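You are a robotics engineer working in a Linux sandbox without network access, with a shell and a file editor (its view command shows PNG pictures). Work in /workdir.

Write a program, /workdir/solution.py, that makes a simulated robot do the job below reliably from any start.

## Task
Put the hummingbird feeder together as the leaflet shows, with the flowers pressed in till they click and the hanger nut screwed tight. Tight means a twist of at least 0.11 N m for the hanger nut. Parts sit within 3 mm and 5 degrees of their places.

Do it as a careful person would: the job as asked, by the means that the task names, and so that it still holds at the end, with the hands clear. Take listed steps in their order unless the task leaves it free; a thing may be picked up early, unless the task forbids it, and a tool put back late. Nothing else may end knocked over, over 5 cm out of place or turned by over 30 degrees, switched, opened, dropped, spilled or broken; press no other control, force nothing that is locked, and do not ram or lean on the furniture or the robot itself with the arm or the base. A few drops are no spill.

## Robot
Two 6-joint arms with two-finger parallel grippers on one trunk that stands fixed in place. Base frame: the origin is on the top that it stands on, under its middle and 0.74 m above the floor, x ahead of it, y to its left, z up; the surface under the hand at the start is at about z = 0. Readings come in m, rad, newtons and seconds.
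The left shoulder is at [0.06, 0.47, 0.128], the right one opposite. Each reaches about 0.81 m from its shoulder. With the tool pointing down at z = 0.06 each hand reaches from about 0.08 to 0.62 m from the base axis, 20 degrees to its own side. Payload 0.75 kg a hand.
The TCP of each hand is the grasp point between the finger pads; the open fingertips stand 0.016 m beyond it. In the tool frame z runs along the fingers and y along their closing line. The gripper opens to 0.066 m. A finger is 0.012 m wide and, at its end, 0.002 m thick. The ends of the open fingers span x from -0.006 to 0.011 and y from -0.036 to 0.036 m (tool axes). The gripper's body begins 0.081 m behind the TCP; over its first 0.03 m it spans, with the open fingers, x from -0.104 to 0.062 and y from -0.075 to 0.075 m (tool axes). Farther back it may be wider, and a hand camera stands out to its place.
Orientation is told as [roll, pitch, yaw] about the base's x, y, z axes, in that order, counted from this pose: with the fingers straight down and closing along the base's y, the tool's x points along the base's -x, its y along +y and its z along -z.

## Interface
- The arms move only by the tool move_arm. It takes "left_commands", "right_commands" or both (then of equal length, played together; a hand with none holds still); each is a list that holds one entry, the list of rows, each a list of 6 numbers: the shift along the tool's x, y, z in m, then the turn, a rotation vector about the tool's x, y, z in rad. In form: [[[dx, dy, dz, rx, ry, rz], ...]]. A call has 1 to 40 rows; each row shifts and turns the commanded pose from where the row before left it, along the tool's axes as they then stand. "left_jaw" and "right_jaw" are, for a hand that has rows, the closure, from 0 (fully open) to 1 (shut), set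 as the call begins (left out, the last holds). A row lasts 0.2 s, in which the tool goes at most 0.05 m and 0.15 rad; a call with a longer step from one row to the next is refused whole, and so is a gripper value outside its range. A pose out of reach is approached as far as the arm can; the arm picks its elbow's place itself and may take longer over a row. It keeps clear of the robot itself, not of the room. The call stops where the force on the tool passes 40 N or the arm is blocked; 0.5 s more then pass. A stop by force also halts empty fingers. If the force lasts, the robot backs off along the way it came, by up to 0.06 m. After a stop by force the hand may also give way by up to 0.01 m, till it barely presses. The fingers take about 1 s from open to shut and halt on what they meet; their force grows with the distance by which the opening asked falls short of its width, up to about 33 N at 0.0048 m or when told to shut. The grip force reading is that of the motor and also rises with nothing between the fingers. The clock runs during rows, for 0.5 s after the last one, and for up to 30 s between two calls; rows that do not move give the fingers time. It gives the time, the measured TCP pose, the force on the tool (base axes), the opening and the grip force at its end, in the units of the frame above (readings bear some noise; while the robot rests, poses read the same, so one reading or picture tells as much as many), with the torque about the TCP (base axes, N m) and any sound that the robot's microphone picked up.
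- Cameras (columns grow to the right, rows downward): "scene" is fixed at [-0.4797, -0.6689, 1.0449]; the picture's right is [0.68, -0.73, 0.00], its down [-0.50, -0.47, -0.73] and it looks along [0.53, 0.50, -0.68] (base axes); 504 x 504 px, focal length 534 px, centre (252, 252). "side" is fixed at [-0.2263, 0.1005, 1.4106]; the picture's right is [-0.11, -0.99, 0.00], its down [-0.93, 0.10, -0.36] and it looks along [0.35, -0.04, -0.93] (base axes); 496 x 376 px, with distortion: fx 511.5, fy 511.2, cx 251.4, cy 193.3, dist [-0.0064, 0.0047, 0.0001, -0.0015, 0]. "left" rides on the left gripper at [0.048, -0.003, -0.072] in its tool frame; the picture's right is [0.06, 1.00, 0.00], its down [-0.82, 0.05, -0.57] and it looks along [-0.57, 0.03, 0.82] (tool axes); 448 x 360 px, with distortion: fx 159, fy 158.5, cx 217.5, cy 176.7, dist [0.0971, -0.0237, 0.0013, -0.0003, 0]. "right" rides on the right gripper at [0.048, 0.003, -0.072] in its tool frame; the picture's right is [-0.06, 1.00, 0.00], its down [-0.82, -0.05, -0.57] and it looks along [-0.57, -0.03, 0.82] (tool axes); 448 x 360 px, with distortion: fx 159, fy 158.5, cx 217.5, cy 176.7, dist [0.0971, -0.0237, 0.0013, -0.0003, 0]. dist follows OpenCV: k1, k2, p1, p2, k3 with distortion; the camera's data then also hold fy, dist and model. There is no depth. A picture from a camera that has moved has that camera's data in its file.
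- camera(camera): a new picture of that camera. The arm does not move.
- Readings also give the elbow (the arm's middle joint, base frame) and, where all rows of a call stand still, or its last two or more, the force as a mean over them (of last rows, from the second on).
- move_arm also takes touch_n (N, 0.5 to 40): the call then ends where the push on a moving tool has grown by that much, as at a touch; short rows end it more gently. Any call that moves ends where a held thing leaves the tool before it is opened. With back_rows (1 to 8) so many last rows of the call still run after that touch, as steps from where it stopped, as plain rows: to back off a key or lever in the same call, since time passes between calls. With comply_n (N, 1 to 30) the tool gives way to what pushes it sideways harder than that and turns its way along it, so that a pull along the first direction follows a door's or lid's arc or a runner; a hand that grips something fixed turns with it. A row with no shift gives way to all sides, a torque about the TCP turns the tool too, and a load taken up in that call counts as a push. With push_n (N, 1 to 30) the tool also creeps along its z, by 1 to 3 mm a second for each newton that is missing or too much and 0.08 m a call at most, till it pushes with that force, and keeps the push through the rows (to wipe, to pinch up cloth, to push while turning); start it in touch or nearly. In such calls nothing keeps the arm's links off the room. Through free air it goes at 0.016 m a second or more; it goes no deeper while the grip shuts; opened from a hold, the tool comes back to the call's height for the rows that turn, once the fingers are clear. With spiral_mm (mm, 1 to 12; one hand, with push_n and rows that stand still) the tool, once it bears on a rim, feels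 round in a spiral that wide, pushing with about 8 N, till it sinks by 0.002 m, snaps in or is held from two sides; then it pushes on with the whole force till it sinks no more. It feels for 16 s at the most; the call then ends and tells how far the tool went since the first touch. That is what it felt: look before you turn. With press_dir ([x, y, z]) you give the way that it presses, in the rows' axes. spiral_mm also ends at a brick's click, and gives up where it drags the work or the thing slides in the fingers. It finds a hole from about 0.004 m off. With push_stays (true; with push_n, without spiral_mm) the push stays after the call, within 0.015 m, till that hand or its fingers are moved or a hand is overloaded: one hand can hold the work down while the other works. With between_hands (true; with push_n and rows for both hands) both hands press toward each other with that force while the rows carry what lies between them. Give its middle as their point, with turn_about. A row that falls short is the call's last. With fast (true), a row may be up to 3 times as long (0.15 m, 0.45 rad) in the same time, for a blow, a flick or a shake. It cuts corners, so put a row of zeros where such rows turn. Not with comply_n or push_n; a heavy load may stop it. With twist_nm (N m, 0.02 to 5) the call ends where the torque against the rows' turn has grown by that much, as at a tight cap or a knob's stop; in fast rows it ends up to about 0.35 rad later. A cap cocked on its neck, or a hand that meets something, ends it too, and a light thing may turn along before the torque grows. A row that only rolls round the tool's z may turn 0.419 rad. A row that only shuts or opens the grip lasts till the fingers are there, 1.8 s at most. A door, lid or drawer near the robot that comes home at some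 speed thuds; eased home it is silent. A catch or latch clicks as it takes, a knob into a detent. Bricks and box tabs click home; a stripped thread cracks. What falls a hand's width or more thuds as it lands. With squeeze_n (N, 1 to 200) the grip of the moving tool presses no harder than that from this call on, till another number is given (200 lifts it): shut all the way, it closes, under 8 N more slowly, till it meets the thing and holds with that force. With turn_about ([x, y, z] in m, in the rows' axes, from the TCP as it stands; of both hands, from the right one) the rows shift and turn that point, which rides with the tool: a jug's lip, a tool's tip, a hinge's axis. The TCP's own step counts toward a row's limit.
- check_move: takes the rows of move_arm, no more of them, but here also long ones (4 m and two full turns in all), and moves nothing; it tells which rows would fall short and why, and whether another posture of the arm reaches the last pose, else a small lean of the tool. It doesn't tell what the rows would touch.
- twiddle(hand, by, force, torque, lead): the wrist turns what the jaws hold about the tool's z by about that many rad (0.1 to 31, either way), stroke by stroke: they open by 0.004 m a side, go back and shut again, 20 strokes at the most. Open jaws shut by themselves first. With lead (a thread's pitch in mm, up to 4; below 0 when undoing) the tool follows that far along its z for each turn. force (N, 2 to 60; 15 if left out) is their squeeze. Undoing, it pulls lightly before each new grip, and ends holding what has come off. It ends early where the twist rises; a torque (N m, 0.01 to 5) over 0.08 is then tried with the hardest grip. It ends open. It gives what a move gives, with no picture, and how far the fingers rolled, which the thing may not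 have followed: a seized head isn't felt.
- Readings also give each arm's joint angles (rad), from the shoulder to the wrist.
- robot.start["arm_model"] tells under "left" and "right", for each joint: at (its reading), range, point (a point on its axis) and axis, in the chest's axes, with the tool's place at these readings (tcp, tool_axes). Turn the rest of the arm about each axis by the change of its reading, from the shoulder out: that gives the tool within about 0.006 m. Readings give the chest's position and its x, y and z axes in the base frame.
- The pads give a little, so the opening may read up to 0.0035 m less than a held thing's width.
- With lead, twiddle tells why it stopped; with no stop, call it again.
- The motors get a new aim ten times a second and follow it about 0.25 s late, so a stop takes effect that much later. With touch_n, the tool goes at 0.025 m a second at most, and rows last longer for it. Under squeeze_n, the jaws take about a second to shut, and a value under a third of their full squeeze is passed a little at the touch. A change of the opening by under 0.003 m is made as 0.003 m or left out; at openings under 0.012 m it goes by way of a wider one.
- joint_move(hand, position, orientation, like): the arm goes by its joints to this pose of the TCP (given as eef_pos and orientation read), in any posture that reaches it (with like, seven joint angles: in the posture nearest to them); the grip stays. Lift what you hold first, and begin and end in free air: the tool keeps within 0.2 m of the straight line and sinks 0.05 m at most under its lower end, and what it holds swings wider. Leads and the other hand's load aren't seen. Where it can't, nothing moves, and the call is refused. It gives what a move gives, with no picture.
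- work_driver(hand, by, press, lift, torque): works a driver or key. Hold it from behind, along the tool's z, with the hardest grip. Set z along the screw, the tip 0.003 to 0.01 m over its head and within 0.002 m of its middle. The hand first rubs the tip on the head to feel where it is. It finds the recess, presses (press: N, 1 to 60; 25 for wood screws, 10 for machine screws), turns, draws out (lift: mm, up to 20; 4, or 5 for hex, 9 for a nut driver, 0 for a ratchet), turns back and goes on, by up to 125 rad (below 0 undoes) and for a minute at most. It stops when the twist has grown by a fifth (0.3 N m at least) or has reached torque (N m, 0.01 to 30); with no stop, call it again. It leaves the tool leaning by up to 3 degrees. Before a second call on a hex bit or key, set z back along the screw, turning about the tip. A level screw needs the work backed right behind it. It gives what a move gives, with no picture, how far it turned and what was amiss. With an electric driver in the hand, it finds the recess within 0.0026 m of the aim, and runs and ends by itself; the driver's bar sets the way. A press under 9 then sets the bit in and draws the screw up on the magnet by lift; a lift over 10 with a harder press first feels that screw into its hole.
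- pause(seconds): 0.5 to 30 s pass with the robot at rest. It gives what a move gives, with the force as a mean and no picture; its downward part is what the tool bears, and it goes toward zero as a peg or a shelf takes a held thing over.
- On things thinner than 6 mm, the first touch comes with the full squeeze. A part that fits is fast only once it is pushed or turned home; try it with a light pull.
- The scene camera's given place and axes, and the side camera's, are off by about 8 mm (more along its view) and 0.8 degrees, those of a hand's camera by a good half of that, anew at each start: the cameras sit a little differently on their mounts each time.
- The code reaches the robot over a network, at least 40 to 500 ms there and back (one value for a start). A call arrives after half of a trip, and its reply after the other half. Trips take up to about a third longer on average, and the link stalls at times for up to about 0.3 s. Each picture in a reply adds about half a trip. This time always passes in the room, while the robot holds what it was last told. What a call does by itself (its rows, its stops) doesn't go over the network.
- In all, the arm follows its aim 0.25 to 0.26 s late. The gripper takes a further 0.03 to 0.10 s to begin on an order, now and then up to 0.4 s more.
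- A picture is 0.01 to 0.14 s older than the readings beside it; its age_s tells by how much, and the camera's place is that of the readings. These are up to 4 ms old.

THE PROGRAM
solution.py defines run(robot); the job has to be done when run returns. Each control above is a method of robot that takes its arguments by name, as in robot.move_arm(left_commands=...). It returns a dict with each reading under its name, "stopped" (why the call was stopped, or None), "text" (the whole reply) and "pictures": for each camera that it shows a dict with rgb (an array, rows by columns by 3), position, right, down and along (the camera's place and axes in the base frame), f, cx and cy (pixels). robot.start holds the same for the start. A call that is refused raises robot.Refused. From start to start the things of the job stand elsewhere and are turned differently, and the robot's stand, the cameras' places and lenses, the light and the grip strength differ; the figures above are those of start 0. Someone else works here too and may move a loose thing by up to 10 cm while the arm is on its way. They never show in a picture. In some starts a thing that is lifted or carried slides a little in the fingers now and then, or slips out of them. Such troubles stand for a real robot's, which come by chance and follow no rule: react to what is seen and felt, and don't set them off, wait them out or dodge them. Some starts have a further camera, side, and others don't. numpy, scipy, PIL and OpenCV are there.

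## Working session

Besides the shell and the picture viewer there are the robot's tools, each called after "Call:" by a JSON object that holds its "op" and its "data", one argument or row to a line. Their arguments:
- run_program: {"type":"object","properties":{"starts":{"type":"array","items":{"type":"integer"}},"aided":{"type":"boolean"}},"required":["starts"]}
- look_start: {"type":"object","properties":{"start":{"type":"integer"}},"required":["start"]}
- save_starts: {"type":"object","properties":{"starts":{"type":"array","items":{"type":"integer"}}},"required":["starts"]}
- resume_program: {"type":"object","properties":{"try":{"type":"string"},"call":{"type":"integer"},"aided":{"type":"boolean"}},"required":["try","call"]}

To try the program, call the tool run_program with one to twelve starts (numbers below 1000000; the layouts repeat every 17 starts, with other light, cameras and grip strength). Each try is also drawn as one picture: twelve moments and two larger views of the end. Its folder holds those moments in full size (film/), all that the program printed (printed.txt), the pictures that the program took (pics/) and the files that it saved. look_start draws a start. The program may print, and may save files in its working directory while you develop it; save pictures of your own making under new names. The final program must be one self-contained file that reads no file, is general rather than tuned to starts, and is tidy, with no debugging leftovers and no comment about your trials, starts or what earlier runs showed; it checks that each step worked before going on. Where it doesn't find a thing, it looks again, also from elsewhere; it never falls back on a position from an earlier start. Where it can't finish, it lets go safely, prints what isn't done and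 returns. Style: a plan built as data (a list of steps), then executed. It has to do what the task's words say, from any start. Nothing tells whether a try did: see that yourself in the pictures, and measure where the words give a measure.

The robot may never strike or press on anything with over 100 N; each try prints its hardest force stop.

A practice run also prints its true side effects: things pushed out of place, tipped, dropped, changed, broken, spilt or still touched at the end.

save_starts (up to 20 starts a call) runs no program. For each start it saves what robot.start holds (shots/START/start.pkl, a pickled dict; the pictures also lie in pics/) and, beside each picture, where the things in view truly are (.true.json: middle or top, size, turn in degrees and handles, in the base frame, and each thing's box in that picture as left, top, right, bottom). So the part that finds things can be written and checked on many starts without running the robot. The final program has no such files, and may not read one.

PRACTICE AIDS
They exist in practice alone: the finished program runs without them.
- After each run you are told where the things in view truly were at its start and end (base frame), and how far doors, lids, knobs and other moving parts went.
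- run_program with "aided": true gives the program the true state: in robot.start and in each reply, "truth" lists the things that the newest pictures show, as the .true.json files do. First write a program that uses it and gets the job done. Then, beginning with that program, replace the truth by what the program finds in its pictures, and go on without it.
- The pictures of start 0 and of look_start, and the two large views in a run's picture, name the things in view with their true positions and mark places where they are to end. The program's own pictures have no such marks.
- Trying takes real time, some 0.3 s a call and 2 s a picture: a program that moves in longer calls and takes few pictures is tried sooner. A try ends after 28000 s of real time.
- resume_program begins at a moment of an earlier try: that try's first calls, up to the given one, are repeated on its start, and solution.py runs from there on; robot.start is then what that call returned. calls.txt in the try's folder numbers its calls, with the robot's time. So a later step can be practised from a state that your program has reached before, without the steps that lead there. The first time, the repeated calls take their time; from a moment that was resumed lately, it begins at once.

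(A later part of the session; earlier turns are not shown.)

View /tmp/a.png

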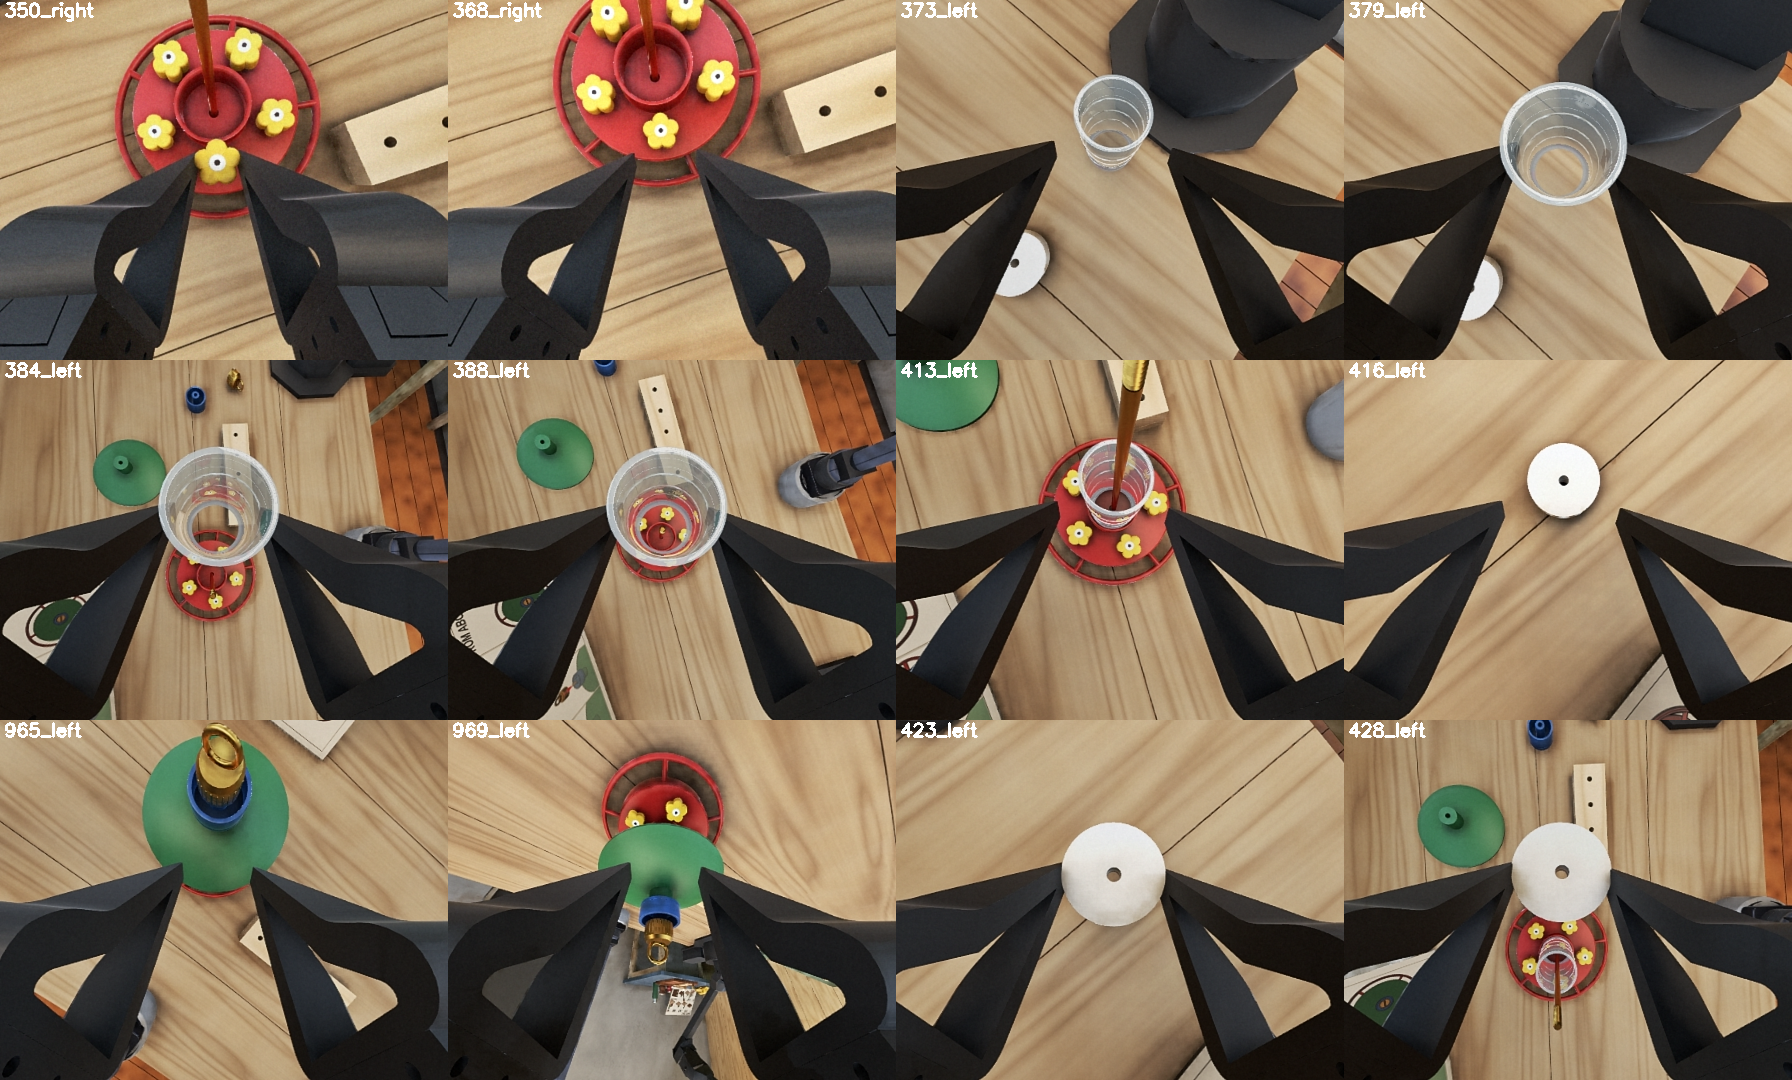

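Call:
{"op": "run_program", "data": {
  "starts": [218,219,220,221,222,223,224,225,226,227,228,229],
  "aided": false
}}

```text
start 218: the program ran to its end; ended at 1362 s after 800 calls; force stops 0; side effects: none; picture: runs/058_start218/film.png
truly, at the start (base frame, m): feeder basin middle [0.355, 0.059, 0.097], turned -90.0 degrees; feeder cover middle [0.249, 0.387, 0.014], turned -109.0 degrees; nectar tube middle [0.174, 0.105, 0.043], turned -93.0 degrees; tube stopper middle [0.175, 0.219, 0.009], turned -107.0 degrees; rain shade middle [0.414, -0.165, 0.021], turned -85.0 degrees; ant moat middle [0.443, -0.336, 0.011], turned 32.0 degrees; feeding flower middle [0.164, 0.038, 0.013], turned -19.0 degrees; feeding flower middle [0.483, -0.017, 0.013], turned -157.0 degrees; feeding flower middle [0.27, -0.357, 0.013], turned -131.0 degrees; feeding flower middle [0.367, -0.279, 0.013], turned 13.0 degrees; feeding flower middle [0.181, -0.026, 0.013], turned -131.0 degrees; hanger nut middle [0.049, -0.192, 0.014], turned -43.0 degrees; flower rack middle [0.26, -0.135, 0.011], turned -90.0 degrees; leaflet middle [0.601, 0.264, 0.133], turned -102.0 degrees
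truly, at the end (base frame, m): feeder basin middle [0.355, 0.06, 0.097], turned 86.0 degrees; feeder cover middle [0.354, 0.059, 0.033], turned 84.0 degrees; nectar tube middle [0.354, 0.059, 0.074], turned -142.0 degrees; tube stopper middle [0.355, 0.06, 0.125], turned 66.0 degrees; rain shade middle [0.356, 0.06, 0.147], turned -100.0 degrees; ant moat middle [0.443, -0.336, 0.011], turned 32.0 degrees; feeding flower middle [0.396, 0.083, 0.033], turned 41.0 degrees; feeding flower middle [0.344, 0.106, 0.033], turned 44.0 degrees; feeding flower middle [0.307, 0.064, 0.033], turned 114.0 degrees; feeding flower middle [0.39, 0.027, 0.033], turned 66.0 degrees; feeding flower middle [0.335, 0.016, 0.033], turned 54.0 degrees; hanger nut middle [0.049, -0.192, 0.014], turned -43.0 degrees
Not done: put the rain shade on; put the ant moat on; screw the hanger nut tight

start 219: the program ran to its end; ended at 1229 s after 896 calls; force stops 0; side effects: none; picture: runs/058_start219/film.png
truly, at the start (base frame, m): feeder basin middle [0.34, 0.127, 0.097], turned -98.0 degrees; feeder cover middle [0.372, 0.387, 0.014], turned -44.0 degrees; nectar tube middle [0.224, 0.394, 0.043], turned 136.0 degrees; tube stopper middle [0.116, 0.258, 0.009], turned 10.0 degrees; rain shade middle [0.582, -0.097, 0.021], turned 82.0 degrees; ant moat middle [0.43, -0.242, 0.011], turned 21.0 degrees; feeding flower middle [0.185, 0.149, 0.013], turned -66.0 degrees; feeding flower middle [0.167, -0.121, 0.013], turned -60.0 degrees; feeding flower middle [0.508, 0.023, 0.013], turned 10.0 degrees; feeding flower middle [0.314, -0.203, 0.013], turned -151.0 degrees; feeding flower middle [0.338, -0.143, 0.013], turned -158.0 degrees; hanger nut middle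 [0.101, -0.157, 0.014], turned 104.0 degrees; flower rack middle [0.26, -0.085, 0.011], turned -90.0 degrees; leaflet middle [0.613, 0.328, 0.133], turned -89.0 degrees
truly, at the end (base frame, m): feeder basin middle [0.343, 0.132, 0.097], turned -31.0 degrees; feeder cover middle [0.343, 0.132, 0.032], turned -32.0 degrees; tube stopper middle [0.342, 0.134, 0.117], turned 61.0 degrees; rain shade middle [0.342, 0.134, 0.139], turned 86.0 degrees; ant moat middle [0.342, 0.134, 0.171], turned -18.0 degrees; feeding flower middle [0.312, 0.169, 0.033], turned 45.0 degrees; feeding flower middle [0.368, 0.173, 0.033], turned -74.0 degrees; feeding flower middle [0.346, 0.084, 0.033], turned 167.0 degrees; feeding flower middle [0.298, 0.114, 0.033], turned 9.0 degrees; feeding flower middle [0.389, 0.121, 0.033], turned 118.0 degrees; hanger nut middle [0.342, 0.133, 0.2], turned -66.0 degrees
The feeder is put together.

start 220: the program ran to its end; ended at 1500 s after 879 calls; force stops 0; side effects: none; picture: runs/058_start220/film.png
truly, at the start (base frame, m): feeder basin middle [0.41, 0.121, 0.097], turned -94.0 degrees; feeder cover middle [0.241, 0.33, 0.014], turned 26.0 degrees; nectar tube middle [0.418, 0.279, 0.043], turned -121.0 degrees; tube stopper middle [0.442, 0.459, 0.009], turned -69.0 degrees; rain shade middle [0.5, -0.111, 0.021], turned 97.0 degrees; ant moat middle [0.14, -0.344, 0.011], turned -89.0 degrees; feeding flower middle [0.165, 0.159, 0.013], turned 173.0 degrees; feeding flower middle [0.265, 0.148, 0.013], turned -67.0 degrees; feeding flower middle [0.459, -0.265, 0.013], turned -125.0 degrees; feeding flower middle [0.277, -0.33, 0.013], turned 52.0 degrees; feeding flower middle [0.189,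 -0.061, 0.013], turned -173.0 degrees; hanger nut middle [0.39, -0.301, 0.014], turned -33.0 degrees; flower rack middle [0.26, -0.085, 0.011], turned -90.0 degrees; leaflet middle [0.629, 0.3, 0.133], turned -92.0 degrees
truly, at the end (base frame, m): feeder basin middle [0.406, 0.16, 0.097], turned -173.0 degrees; feeder cover middle [0.407, 0.161, 0.032], turned 117.0 degrees; nectar tube middle [0.407, 0.161, 0.073], turned -151.0 degrees; tube stopper middle [0.407, 0.161, 0.117], turned -163.0 degrees; rain shade middle [0.407, 0.16, 0.139], turned 122.0 degrees; ant moat middle [0.407, 0.161, 0.171], turned -156.0 degrees; feeding flower middle [0.455, 0.154, 0.033], turned -106.0 degrees; feeding flower middle [0.373, 0.195, 0.033], turned -176.0 degrees; feeding flower middle [0.365, 0.139, 0.033], turned -177.0 degrees; feeding flower middle [0.415, 0.114, 0.033], turned 27.0 degrees; feeding flower middle [0.429, 0.204, 0.033], turned -140.0 degrees; hanger nut middle [0.407, 0.16, 0.2], turned 119.0 degrees
The feeder is put together.

start 221: the program ran to its end; ended at 1670 s after 1009 calls; force stops 0; side effects: none; picture: runs/058_start221/film.png
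truly, at the start (base frame, m): feeder basin middle [0.361, 0.018, 0.097], turned -89.0 degrees; feeder cover middle [0.385, 0.259, 0.014], turned -126.0 degrees; nectar tube middle [0.229, 0.282, 0.043], turned -33.0 degrees; tube stopper middle [0.215, 0.419, 0.009], turned 100.0 degrees; rain shade middle [0.513, -0.276, 0.021], turned 132.0 degrees; ant moat middle [0.167, -0.239, 0.011], turned 109.0 degrees; feeding flower middle [0.18, -0.147, 0.013], turned 135.0 degrees; feeding flower middle [0.17, -0.326, 0.013], turned -78.0 degrees; feeding flower middle [0.365, -0.368, 0.013], turned -115.0 degrees; feeding flower middle [0.504, -0.061, 0.013], turned -60.0 degrees; feeding flower middle [0.322, -0.294, 0.013], turned -163.0 degrees; hanger nut middle [0.278, -0.418, 0.014], turned -64.0 degrees; flower rack middle [0.26, -0.185, 0.011], turned -90.0 degrees; leaflet middle [0.628, 0.239, 0.133], turned -93.0 degrees
truly, at the end (base frame, m): feeder basin middle [0.355, 0.095, 0.097], turned 122.0 degrees; feeder cover middle [0.355, 0.095, 0.032], turned 49.0 degrees; nectar tube middle [0.356, 0.095, 0.073], turned -30.0 degrees; tube stopper middle [0.356, 0.094, 0.117], turned -46.0 degrees; rain shade middle [0.355, 0.093, 0.139], turned 160.0 degrees; ant moat middle [0.356, 0.093, 0.171], turned -151.0 degrees; feeding flower middle [0.374, 0.139, 0.033], turned 163.0 degrees; feeding flower middle [0.314, 0.07, 0.033], turned 138.0 degrees; feeding flower middle [0.366, 0.048, 0.033], turned -54.0 degrees; feeding flower middle [0.319, 0.126, 0.033], turned -161.0 degrees; feeding flower middle [0.403, 0.091, 0.033], turned 52.0 degrees; hanger nut middle [0.356, 0.094, 0.2], turned 111.0 degrees
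The feeder is put together.

start 222: the program ran to its end; ended at 1333 s after 809 calls; force stops 0; side effects: none; picture: runs/058_start222/film.png
truly, at the start (base frame, m): feeder basin middle [0.355, -0.141, 0.097], turned -90.0 degrees; feeder cover middle [0.373, 0.092, 0.014], turned -126.0 degrees; nectar tube middle [0.183, 0.059, 0.043], turned -111.0 degrees; tube stopper middle [0.205, 0.238, 0.009], turned -110.0 degrees; rain shade middle [0.524, -0.349, 0.021], turned -91.0 degrees; ant moat middle [0.361, -0.496, 0.011], turned 85.0 degrees; feeding flower middle [0.172, -0.094, 0.013], turned 96.0 degrees; feeding flower middle [0.42, -0.521, 0.013], turned 0.0 degrees; feeding flower middle [0.465, -0.476, 0.013], turned 167.0 degrees; feeding flower middle [0.478, -0.231, 0.013], turned 109.0 degrees; feeding flower middle [0.345, -0.298, 0.013], turned -17.0 degrees; hanger nut middle [0.076, -0.239, 0.014], turned -168.0 degrees; leaflet middle [0.657, 0.032, 0.133], turned -91.0 degrees; flower rack middle [0.248, -0.341, 0.011], turned -89.0 degrees
truly, at the end (base frame, m): feeder basin middle [0.356, -0.14, 0.097], turned -97.0 degrees; feeder cover middle [0.357, -0.139, 0.032], turned -170.0 degrees; nectar tube middle [0.357, -0.139, 0.073], turned -123.0 degrees; tube stopper middle [0.357, -0.139, 0.117], turned -39.0 degrees; rain shade middle [0.357, -0.139, 0.139], turned -40.0 degrees; ant moat middle [0.357, -0.139, 0.171], turned -26.0 degrees; feeding flower middle [0.365, -0.186, 0.033], turned 66.0 degrees; feeding flower middle [0.315, -0.161, 0.033], turned 147.0 degrees; feeding flower middle [0.404, -0.145, 0.033], turned -104.0 degrees; feeding flower middle [0.322, -0.105, 0.033], turned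 76.0 degrees; feeding flower middle [0.378, -0.095, 0.033], turned 15.0 degrees; hanger nut middle [0.356, -0.139, 0.2], turned -158.0 degrees; flower rack middle [0.248, -0.341, 0.011], turned -89.0 degrees
The feeder is put together.

start 223: the program ran to its end; ended at 1164 s after 898 calls; force stops 0; side effects: none; picture: runs/058_start223/film.png
truly, at the start (base frame, m): feeder basin middle [0.287, 0.017, 0.097], turned -161.0 degrees; feeder cover middle [0.219, 0.345, 0.014], turned 105.0 degrees; nectar tube middle [0.16, 0.188, 0.043], turned -91.0 degrees; tube stopper middle [0.401, 0.265, 0.009], turned 75.0 degrees; rain shade middle [0.373, -0.202, 0.021], turned -177.0 degrees; ant moat middle [0.038, -0.301, 0.011], turned 105.0 degrees; feeding flower middle [0.302, -0.409, 0.013], turned -107.0 degrees; feeding flower middle [0.321, -0.49, 0.013], turned -35.0 degrees; feeding flower middle [0.122, -0.247, 0.013], turned -5.0 degrees; feeding flower middle [0.11, -0.328, 0.013], turned 92.0 degrees; feeding flower middle [0.251, -0.498, 0.013], turned 71.0 degrees; hanger nut middle [0.238, -0.442, 0.014], turned -28.0 degrees; flower rack middle [0.21, -0.235, 0.011], turned -90.0 degrees; leaflet middle [0.595, 0.149, 0.133], turned -87.0 degrees
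truly, at the end (base frame, m): feeder basin middle [0.296, 0.067, 0.097], turned -22.0 degrees; feeder cover middle [0.295, 0.068, 0.032], turned -97.0 degrees; nectar tube middle [0.295, 0.068, 0.073], turned -86.0 degrees; tube stopper middle [0.295, 0.068, 0.117], turned 25.0 degrees; rain shade middle [0.295, 0.068, 0.139], turned -155.0 degrees; ant moat middle [0.295, 0.068, 0.171], turned -11.0 degrees; feeding flower middle [0.304, 0.021, 0.033], turned 101.0 degrees; feeding flower middle [0.253, 0.045, 0.033], turned 160.0 degrees; feeding flower middle [0.316, 0.112, 0.033], turned 80.0 degrees; feeding flower middle [0.343, 0.062, 0.033], turned 42.0 degrees; feeding flower middle [0.26, 0.101, 0.033], turned -176.0 degrees; hanger nut middle [0.295, 0.067, 0.2], turned -78.0 degrees; flower rack middle [0.21, -0.235, 0.011], turned -90.0 degrees
The feeder is put together.

start 224: the program ran to its end; ended at 1147 s after 876 calls; force stops 0; side effects: none; picture: runs/058_start224/film.png
truly, at the start (base frame, m): feeder basin middle [0.394, -0.065, 0.097], turned -75.0 degrees; feeder cover middle [0.167, 0.26, 0.014], turned -112.0 degrees; nectar tube middle [0.344, 0.299, 0.043], turned -81.0 degrees; tube stopper middle [0.355, 0.139, 0.009], turned 0.0 degrees; rain shade middle [0.53, -0.296, 0.021], turned -103.0 degrees; ant moat middle [0.063, -0.231, 0.011], turned 80.0 degrees; feeding flower middle [0.31, -0.394, 0.013], turned 168.0 degrees; feeding flower middle [0.321, -0.524, 0.013], turned -73.0 degrees; feeding flower middle [0.47, -0.444, 0.013], turned -168.0 degrees; feeding flower middle [0.205, -0.186, 0.013], turned 91.0 degrees; feeding flower middle [0.342, -0.327, 0.013], turned -167.0 degrees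; hanger nut middle [0.412, -0.507, 0.014], turned -11.0 degrees; flower rack middle [0.26, -0.285, 0.011], turned -90.0 degrees; leaflet middle [0.651, 0.09, 0.133], turned -87.0 degrees
truly, at the end (base frame, m): feeder basin middle [0.288, -0.058, 0.097], turned 66.0 degrees; feeder cover middle [0.289, -0.058, 0.032], turned 64.0 degrees; nectar tube middle [0.289, -0.058, 0.073], turned -111.0 degrees; tube stopper middle [0.288, -0.059, 0.117], turned 49.0 degrees; rain shade middle [0.287, -0.059, 0.139], turned -43.0 degrees; ant moat middle [0.288, -0.059, 0.171], turned 17.0 degrees; feeding flower middle [0.336, -0.049, 0.033], turned 154.0 degrees; feeding flower middle [0.245, -0.037, 0.033], turned -15.0 degrees; feeding flower middle [0.255, -0.093, 0.033], turned -14.0 degrees; feeding flower middle [0.311, -0.1, 0.033], turned -158.0 degrees; feeding flower middle [0.295, -0.01, 0.033], turned 177.0 degrees; hanger nut middle [0.288, -0.059, 0.2], turned -135.0 degrees; flower rack middle [0.26, -0.285, 0.011], turned -90.0 degrees
The feeder is put together.

start 225: the program ran to its end; ended at 1307 s after 917 calls; force stops 0; side effects: none; picture: runs/058_start225/film.png
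truly, at the start (base frame, m): feeder basin middle [0.267, 0.026, 0.097], turned -89.0 degrees; feeder cover middle [0.205, 0.286, 0.014], turned 9.0 degrees; nectar tube middle [0.226, 0.453, 0.043], turned 165.0 degrees; tube stopper middle [0.344, 0.294, 0.009], turned -90.0 degrees; rain shade middle [0.558, -0.24, 0.021], turned -175.0 degrees; ant moat middle [0.435, -0.453, 0.011], turned 94.0 degrees; feeding flower middle [0.111, -0.286, 0.013], turned -57.0 degrees; feeding flower middle [0.136, -0.054, 0.013], turned 146.0 degrees; feeding flower middle [0.257, -0.14, 0.013], turned 54.0 degrees; feeding flower middle [0.196, -0.452, 0.013], turned -114.0 degrees; feeding flower middle [0.397, -0.14, 0.013], turned -94.0 degrees; hanger nut middle [0.303, -0.381, 0.014], turned -46.0 degrees; flower rack middle [0.287, -0.223, 0.011], turned -99.0 degrees; leaflet middle [0.539, 0.147, 0.133], turned -88.0 degrees
truly, at the end (base frame, m): feeder basin middle [0.287, 0.053, 0.097], turned 124.0 degrees; feeder cover middle [0.286, 0.052, 0.032], turned -95.0 degrees; nectar tube middle [0.287, 0.052, 0.073], turned 109.0 degrees; tube stopper middle [0.288, 0.052, 0.117], turned -165.0 degrees; rain shade middle [0.288, 0.052, 0.139], turned 150.0 degrees; ant moat middle [0.288, 0.052, 0.171], turned -130.0 degrees; feeding flower middle [0.334, 0.048, 0.033], turned -87.0 degrees; feeding flower middle [0.297, 0.005, 0.033], turned 6.0 degrees; feeding flower middle [0.305, 0.096, 0.033], turned -41.0 degrees; feeding flower middle [0.245, 0.027, 0.033], turned 106.0 degrees; feeding flower middle [0.25, 0.083, 0.033], turned -124.0 degrees; hanger nut middle [0.287, 0.052, 0.2], turned -153.0 degrees; flower rack middle [0.287, -0.223, 0.011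], turned -99.0 degrees
Setback: the nut jams above its seat
The feeder is put together.

start 226: the program ran to its end; ended at 1307 s after 930 calls; force stops 0; side effects: none; picture: runs/058_start226/film.png
truly, at the start (base frame, m): feeder basin middle [0.333, 0.029, 0.097], turned -98.0 degrees; feeder cover middle [0.198, 0.243, 0.014], turned 79.0 degrees; nectar tube middle [0.203, 0.453, 0.043], turned -178.0 degrees; tube stopper middle [0.345, 0.458, 0.009], turned -86.0 degrees; rain shade middle [0.496, -0.204, 0.021], turned 88.0 degrees; ant moat middle [0.343, -0.364, 0.011], turned -7.0 degrees; feeding flower middle [0.171, -0.364, 0.013], turned 55.0 degrees; feeding flower middle [0.183, -0.001, 0.013], turned 47.0 degrees; feeding flower middle [0.203, -0.225, 0.013], turned 35.0 degrees; feeding flower middle [0.193, -0.126, 0.013], turned 19.0 degrees; feeding flower middle [0.312, -0.218, 0.013], turned 41.0 degrees; hanger nut middle [0.247, -0.4, 0.014], turned 144.0 degrees; flower rack middle [0.26, -0.185, 0.011], turned -90.0 degrees; leaflet middle [0.619, 0.239, 0.133], turned -83.0 degrees
truly, at the end (base frame, m): feeder basin middle [0.337, 0.068, 0.097], turned 74.0 degrees; feeder cover middle [0.337, 0.066, 0.032], turned -68.0 degrees; nectar tube middle [0.337, 0.067, 0.073], turned -152.0 degrees; tube stopper middle [0.337, 0.068, 0.117], turned 118.0 degrees; rain shade middle [0.337, 0.068, 0.139], turned 99.0 degrees; ant moat middle [0.337, 0.068, 0.171], turned -164.0 degrees; feeding flower middle [0.29, 0.078, 0.033], turned -150.0 degrees; feeding flower middle [0.311, 0.025, 0.033], turned -134.0 degrees; feeding flower middle [0.368, 0.03, 0.033], turned -16.0 degrees; feeding flower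 middle [0.381, 0.084, 0.033], turned -52.0 degrees; feeding flower middle [0.333, 0.114, 0.033], turned 142.0 degrees; hanger nut middle [0.337, 0.068, 0.2], turned -71.0 degrees
The feeder is put together.

start 227: the program ran to its end; ended at 1244 s after 843 calls; force stops 0; side effects: none; picture: runs/058_start227/film.png
truly, at the start (base frame, m): feeder basin middle [0.251, -0.03, 0.097], turned -86.0 degrees; feeder cover middle [0.215, 0.181, 0.014], turned -88.0 degrees; nectar tube middle [0.045, 0.14, 0.043], turned 150.0 degrees; tube stopper middle [0.129, 0.339, 0.009], turned -43.0 degrees; rain shade middle [0.439, -0.259, 0.021], turned -99.0 degrees; ant moat middle [0.408, -0.395, 0.011], turned 24.0 degrees; feeding flower middle [0.119, -0.065, 0.013], turned -6.0 degrees; feeding flower middle [0.301, -0.405, 0.013], turned -70.0 degrees; feeding flower middle [0.066, -0.206, 0.013], turned 16.0 degrees; feeding flower middle [0.071, -0.318, 0.013], turned -64.0 degrees; feeding flower middle [0.308, -0.48, 0.013], turned 123.0 degrees; hanger nut middle [0.001, -0.305, 0.014], turned -3.0 degrees; leaflet middle [0.496, 0.145, 0.133], turned -91.0 degrees; flower rack middle [0.16, -0.235, 0.011], turned -90.0 degrees
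truly, at the end (base frame, m): feeder basin middle [0.251, -0.032, 0.097], turned -93.0 degrees; feeder cover middle [0.252, -0.03, 0.032], turned -91.0 degrees; nectar tube middle [0.251, -0.03, 0.073], turned 124.0 degrees; tube stopper middle [0.251, -0.031, 0.117], turned 33.0 degrees; rain shade middle [0.251, -0.031, 0.139], turned -104.0 degrees; ant moat middle [0.251, -0.032, 0.171], turned 67.0 degrees; feeding flower middle [0.267, 0.015, 0.033], turned 22.0 degrees; feeding flower middle [0.212, -0.058, 0.033], turned 107.0 degrees; feeding flower middle [0.266, -0.076, 0.033], turned -37.0 degrees; feeding flower middle [0.213, -0.001, 0.033], turned -2.0 degrees; feeding flower middle [0.3, -0.031, 0.033], turned 154.0 degrees; hanger nut middle [0.252, -0.031, 0.2], turned 52.0 degrees; flower rack middle [0.16, -0.235, 0.011], turned -90.0 degrees
The feeder is put together.

start 228: the program ran to its end; ended at 1137 s after 843 calls; force stops 0; side effects: none; picture: runs/058_start228/film.png
truly, at the start (base frame, m): feeder basin middle [0.37, 0.02, 0.097], turned -95.0 degrees; feeder cover middle [0.439, 0.382, 0.014], turned -1.0 degrees; nectar tube middle [0.398, 0.229, 0.043], turned -170.0 degrees; tube stopper middle [0.269, 0.39, 0.009], turned -156.0 degrees; rain shade middle [0.457, -0.182, 0.021], turned 89.0 degrees; ant moat middle [0.275, -0.33, 0.011], turned 90.0 degrees; feeding flower middle [0.12, -0.224, 0.013], turned 36.0 degrees; feeding flower middle [0.269, -0.254, 0.013], turned -105.0 degrees; feeding flower middle [0.217, -0.392, 0.013], turned -69.0 degrees; feeding flower middle [0.207, -0.002, 0.013], turned -2.0 degrees; feeding flower middle [0.454, -0.316, 0.013], turned 66.0 degrees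; hanger nut middle [0.346, -0.449, 0.014], turned -56.0 degrees; flower rack middle [0.202, -0.173, 0.011], turned -75.0 degrees; leaflet middle [0.644, 0.142, 0.133], turned -88.0 degrees
truly, at the end (base frame, m): feeder basin middle [0.372, 0.094, 0.097], turned -173.0 degrees; feeder cover middle [0.374, 0.094, 0.032], turned -102.0 degrees; nectar tube middle [0.374, 0.095, 0.073], turned 148.0 degrees; tube stopper middle [0.373, 0.094, 0.117], turned -52.0 degrees; rain shade middle [0.373, 0.094, 0.139], turned 87.0 degrees; ant moat middle [0.373, 0.094, 0.171], turned 7.0 degrees; feeding flower middle [0.398, 0.135, 0.033], turned 171.0 degrees; feeding flower middle [0.33, 0.075, 0.033], turned 83.0 degrees; feeding flower middle [0.379, 0.046, 0.033], turned -119.0 degrees; feeding flower middle [0.421, 0.084, 0.033], turned -60.0 degrees; feeding flower middle [0.342, 0.13, 0.033], turned -157.0 degrees; hanger nut middle [0.373, 0.094, 0.2], turned 116.0 degrees
The feeder is put together.

start 229: the program ran to its end; ended at 1146 s after 843 calls; force stops 0; side effects: none; picture: runs/058_start229/film.png
truly, at the start (base frame, m): feeder basin middle [0.355, 0.059, 0.097], turned -90.0 degrees; feeder cover middle [0.251, 0.307, 0.014], turned -93.0 degrees; nectar tube middle [0.106, 0.314, 0.043], turned 65.0 degrees; tube stopper middle [0.448, 0.207, 0.009], turned -124.0 degrees; rain shade middle [0.512, -0.173, 0.021], turned -118.0 degrees; ant moat middle [0.473, -0.359, 0.011], turned 119.0 degrees; feeding flower middle [0.194, 0.053, 0.013], turned -4.0 degrees; feeding flower middle [0.481, 0.11, 0.013], turned 12.0 degrees; feeding flower middle [0.327, -0.165, 0.013], turned 76.0 degrees; feeding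 flower middle [0.219, -0.289, 0.013], turned 108.0 degrees; feeding flower middle [0.175, -0.175, 0.013], turned -100.0 degrees; hanger nut middle [0.303, -0.351, 0.014], turned -141.0 degrees; flower rack middle [0.207, -0.122, 0.011], turned -70.0 degrees; leaflet middle [0.64, 0.293, 0.133], turned -89.0 degrees
truly, at the end (base frame, m): feeder basin middle [0.348, 0.063, 0.097], turned 79.0 degrees; feeder cover middle [0.347, 0.063, 0.032], turned 77.0 degrees; nectar tube middle [0.347, 0.063, 0.073], turned 121.0 degrees; tube stopper middle [0.348, 0.063, 0.117], turned -135.0 degrees; rain shade middle [0.348, 0.063, 0.139], turned -112.0 degrees; ant moat middle [0.347, 0.063, 0.171], turned -132.0 degrees; feeding flower middle [0.391, 0.081, 0.033], turned -33.0 degrees; feeding flower middle [0.322, 0.022, 0.033], turned 154.0 degrees; feeding flower middle [0.343, 0.11, 0.033], turned -106.0 degrees; feeding flower middle [0.3, 0.074, 0.033], turned -37.0 degrees; feeding flower middle [0.378, 0.026, 0.033], turned 11.0 degrees; hanger nut middle [0.348, 0.062, 0.2], turned -75.0 degrees
The feeder is put together.
```

```bash
cd /workdir/runs/058_start218; cat printed.txt; python3 - <<'EOF'
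import glob,cv2,json,numpy as np
fs=sorted(glob.glob('pics/*.png'))
print(len(fs),[f[5:-4] for f in fs])
EOF
```

```text
Not done: put the rain shade on; put the ant moat on; screw the hanger nut tight
114 ['000_left', '000_right', '000_scene', '000_side', '013_left', '017_left', '021_left', '025_left', '029_left', '033_left', '037_left', '041_left', '047_right', '051_right', '055_right', '059_right', '063_right', '067_right', '071_right', '075_right', '080_left', '087_left', '091_left', '095_left', '130_left', '135_right', '145_right', '150_right', '153_right', '177_right', '182_right', '190_right', '195_right', '198_right', '216_right', '223_left', '230_left', '234_left', '238_left', '255_left', '261_left', '274_left', '283_left', '288_right', '295_right', '300_right', '303_right', '335_right', '341_left', '349_left', '359_left', '363_right', '371_right', '375_right', '378_right', '394_right', '398_right', '407_right', '411_right', '415_right', '442_right', '447_left', '450_left', '453_left', '456_left', '461_left', '468_left', '472_left', '478_left', '481_left', '488_left', '492_left', '496_left', '529_left', '533_right', '540_right', '543_right', '548_right', '571_right', '574_right', '581_right', '586_right', '590_right', '611_right', '614_right', '627_right', '631_right', '635_right', '657_right', '660_right', '670_right', '674_right', '678_right', '699_right', '702_right', '711_right', '715_right', '719_right', '738_right', '741_right', '749_right', '753_right', '757_right', '774_right', '777_right', '787_right', '792_right', '796_right', '815_right', '818_right', '828_right', '832_right', '837_right', '860_right']
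```

View /workdir/runs/058_start218/film.png

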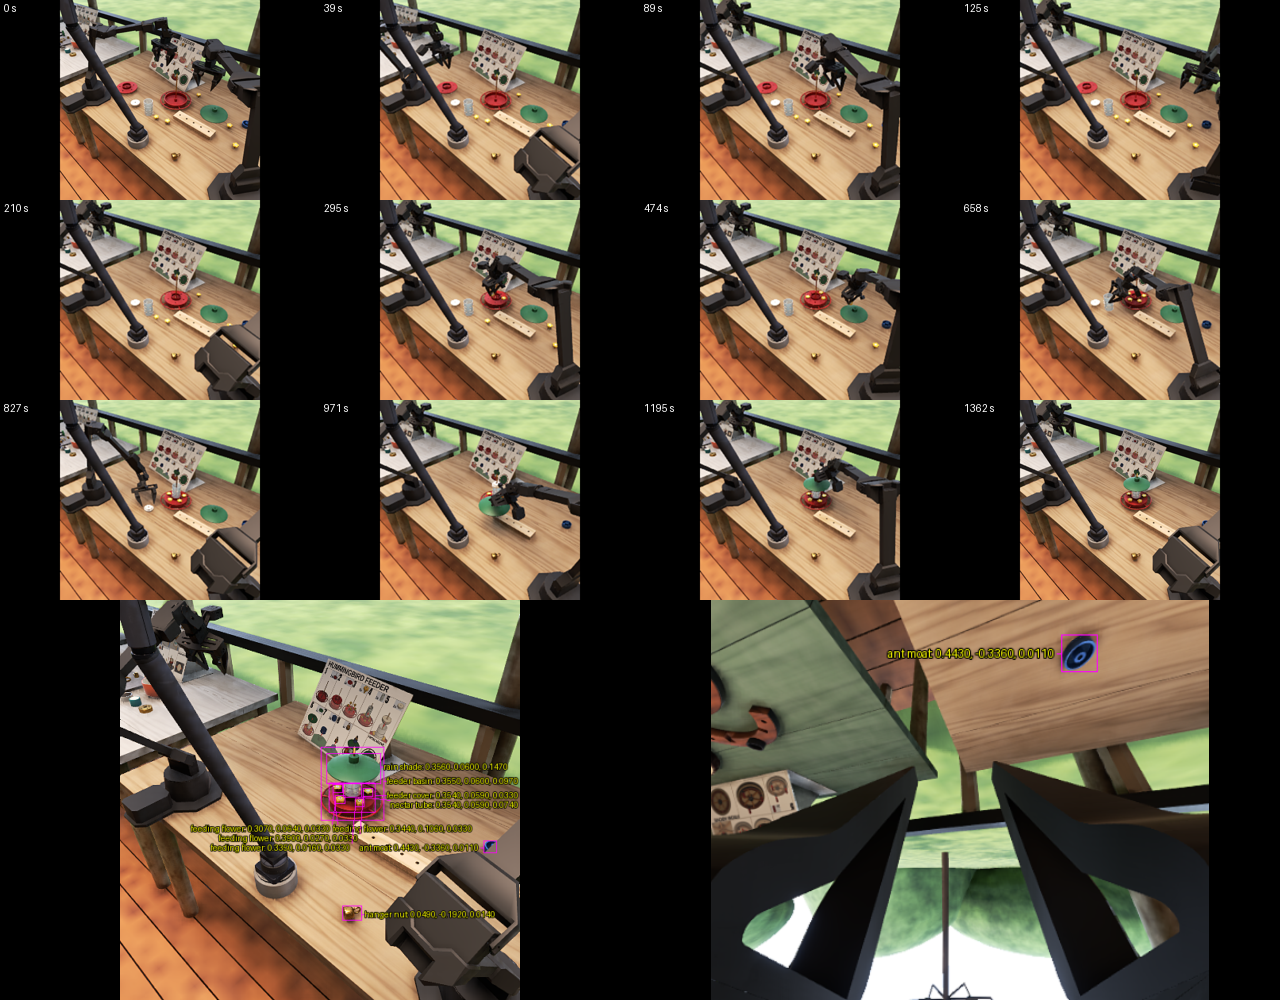

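```bash
cd /workdir/runs/058_start218; python3 - <<'EOF'
import glob,cv2,json,numpy as np
pick=['442_right','447_left','450_left','456_left','461_left','468_left','481_left','488_left','492_left','496_left','529_left','543_right']
ims=[]
for f in pick:
    im=cv2.imread('pics/%s.png'%f); im=cv2.resize(im,(448,360)); cv2.putText(im,f,(4,16),0,.6,(255,255,255),2); ims.append(im)
cv2.imwrite('/tmp/a.png',np.vstack([np.hstack(ims[k:k+4]) for k in range(0,12,4)]))
EOF
sed -n 405,500p calls.txt | awk '{printf "%s:%s:%s ",$1,$2,substr($4,1,1)}'
```

```text
405:763.3:m 406:763.6:c 407:785.6:m 408:788.2:m 409:789.4:m 410:789.7:c 411:792.4:m 412:793.4:m 413:795.2:m 414:797.4:m 415:799.7:m 416:800.8:m 417:801.1:c 418:804.9:m 419:808.5:m 420:809.6:m 421:810.0:c 422:812.4:m 423:814.5:m 424:816.3:m 425:818.3:m 426:819.4:m 427:819.8:c 428:823.1:m 429:824.2:m 430:824.6:c 431:827.1:m 432:829.0:m 433:831.5:m 434:833.8:m 435:834.9:m 436:835.2:c 437:838.0:m 438:840.6:m 439:841.7:m 440:842.0:c 441:844.2:m 442:846.0:m 443:847.0:m 444:847.4:c 445:848.8:m 446:849.8:m 447:850.8:m 448:851.9:m 449:852.9:m 450:853.9:m 451:855.0:m 452:856.1:m 453:857.1:m 454:858.2:m 455:859.3:m 456:860.4:m 457:861.6:m 458:862.8:m 459:863.8:m 460:865.6:m 461:867.5:m 462:868.5:m 463:869.6:m 464:870.6:m 465:871.6:m 466:872.6:m 467:873.6:m 468:874.6:m 469:875.8:m 470:876.9:m 471:878.0:m 472:879.0:m 473:881.0:m 474:883.1:m 475:884.1:m 476:884.4:c 477:890.0:m 478:894.9:m 479:895.9:m 480:896.2:c 481:898.6:m 482:899.7:m 483:901.5:m 484:903.9:m 485:906.1:m 486:907.2:m 487:907.7:c 488:911.9:m 489:912.9:m 490:913.2:c 491:917.2:m 492:919.6:m 493:920.6:m 494:921.0:c 495:922.8:m 496:923.9:m 497:924.9:m 498:926.0:m 499:927.0:m 500:928.1:m 
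```

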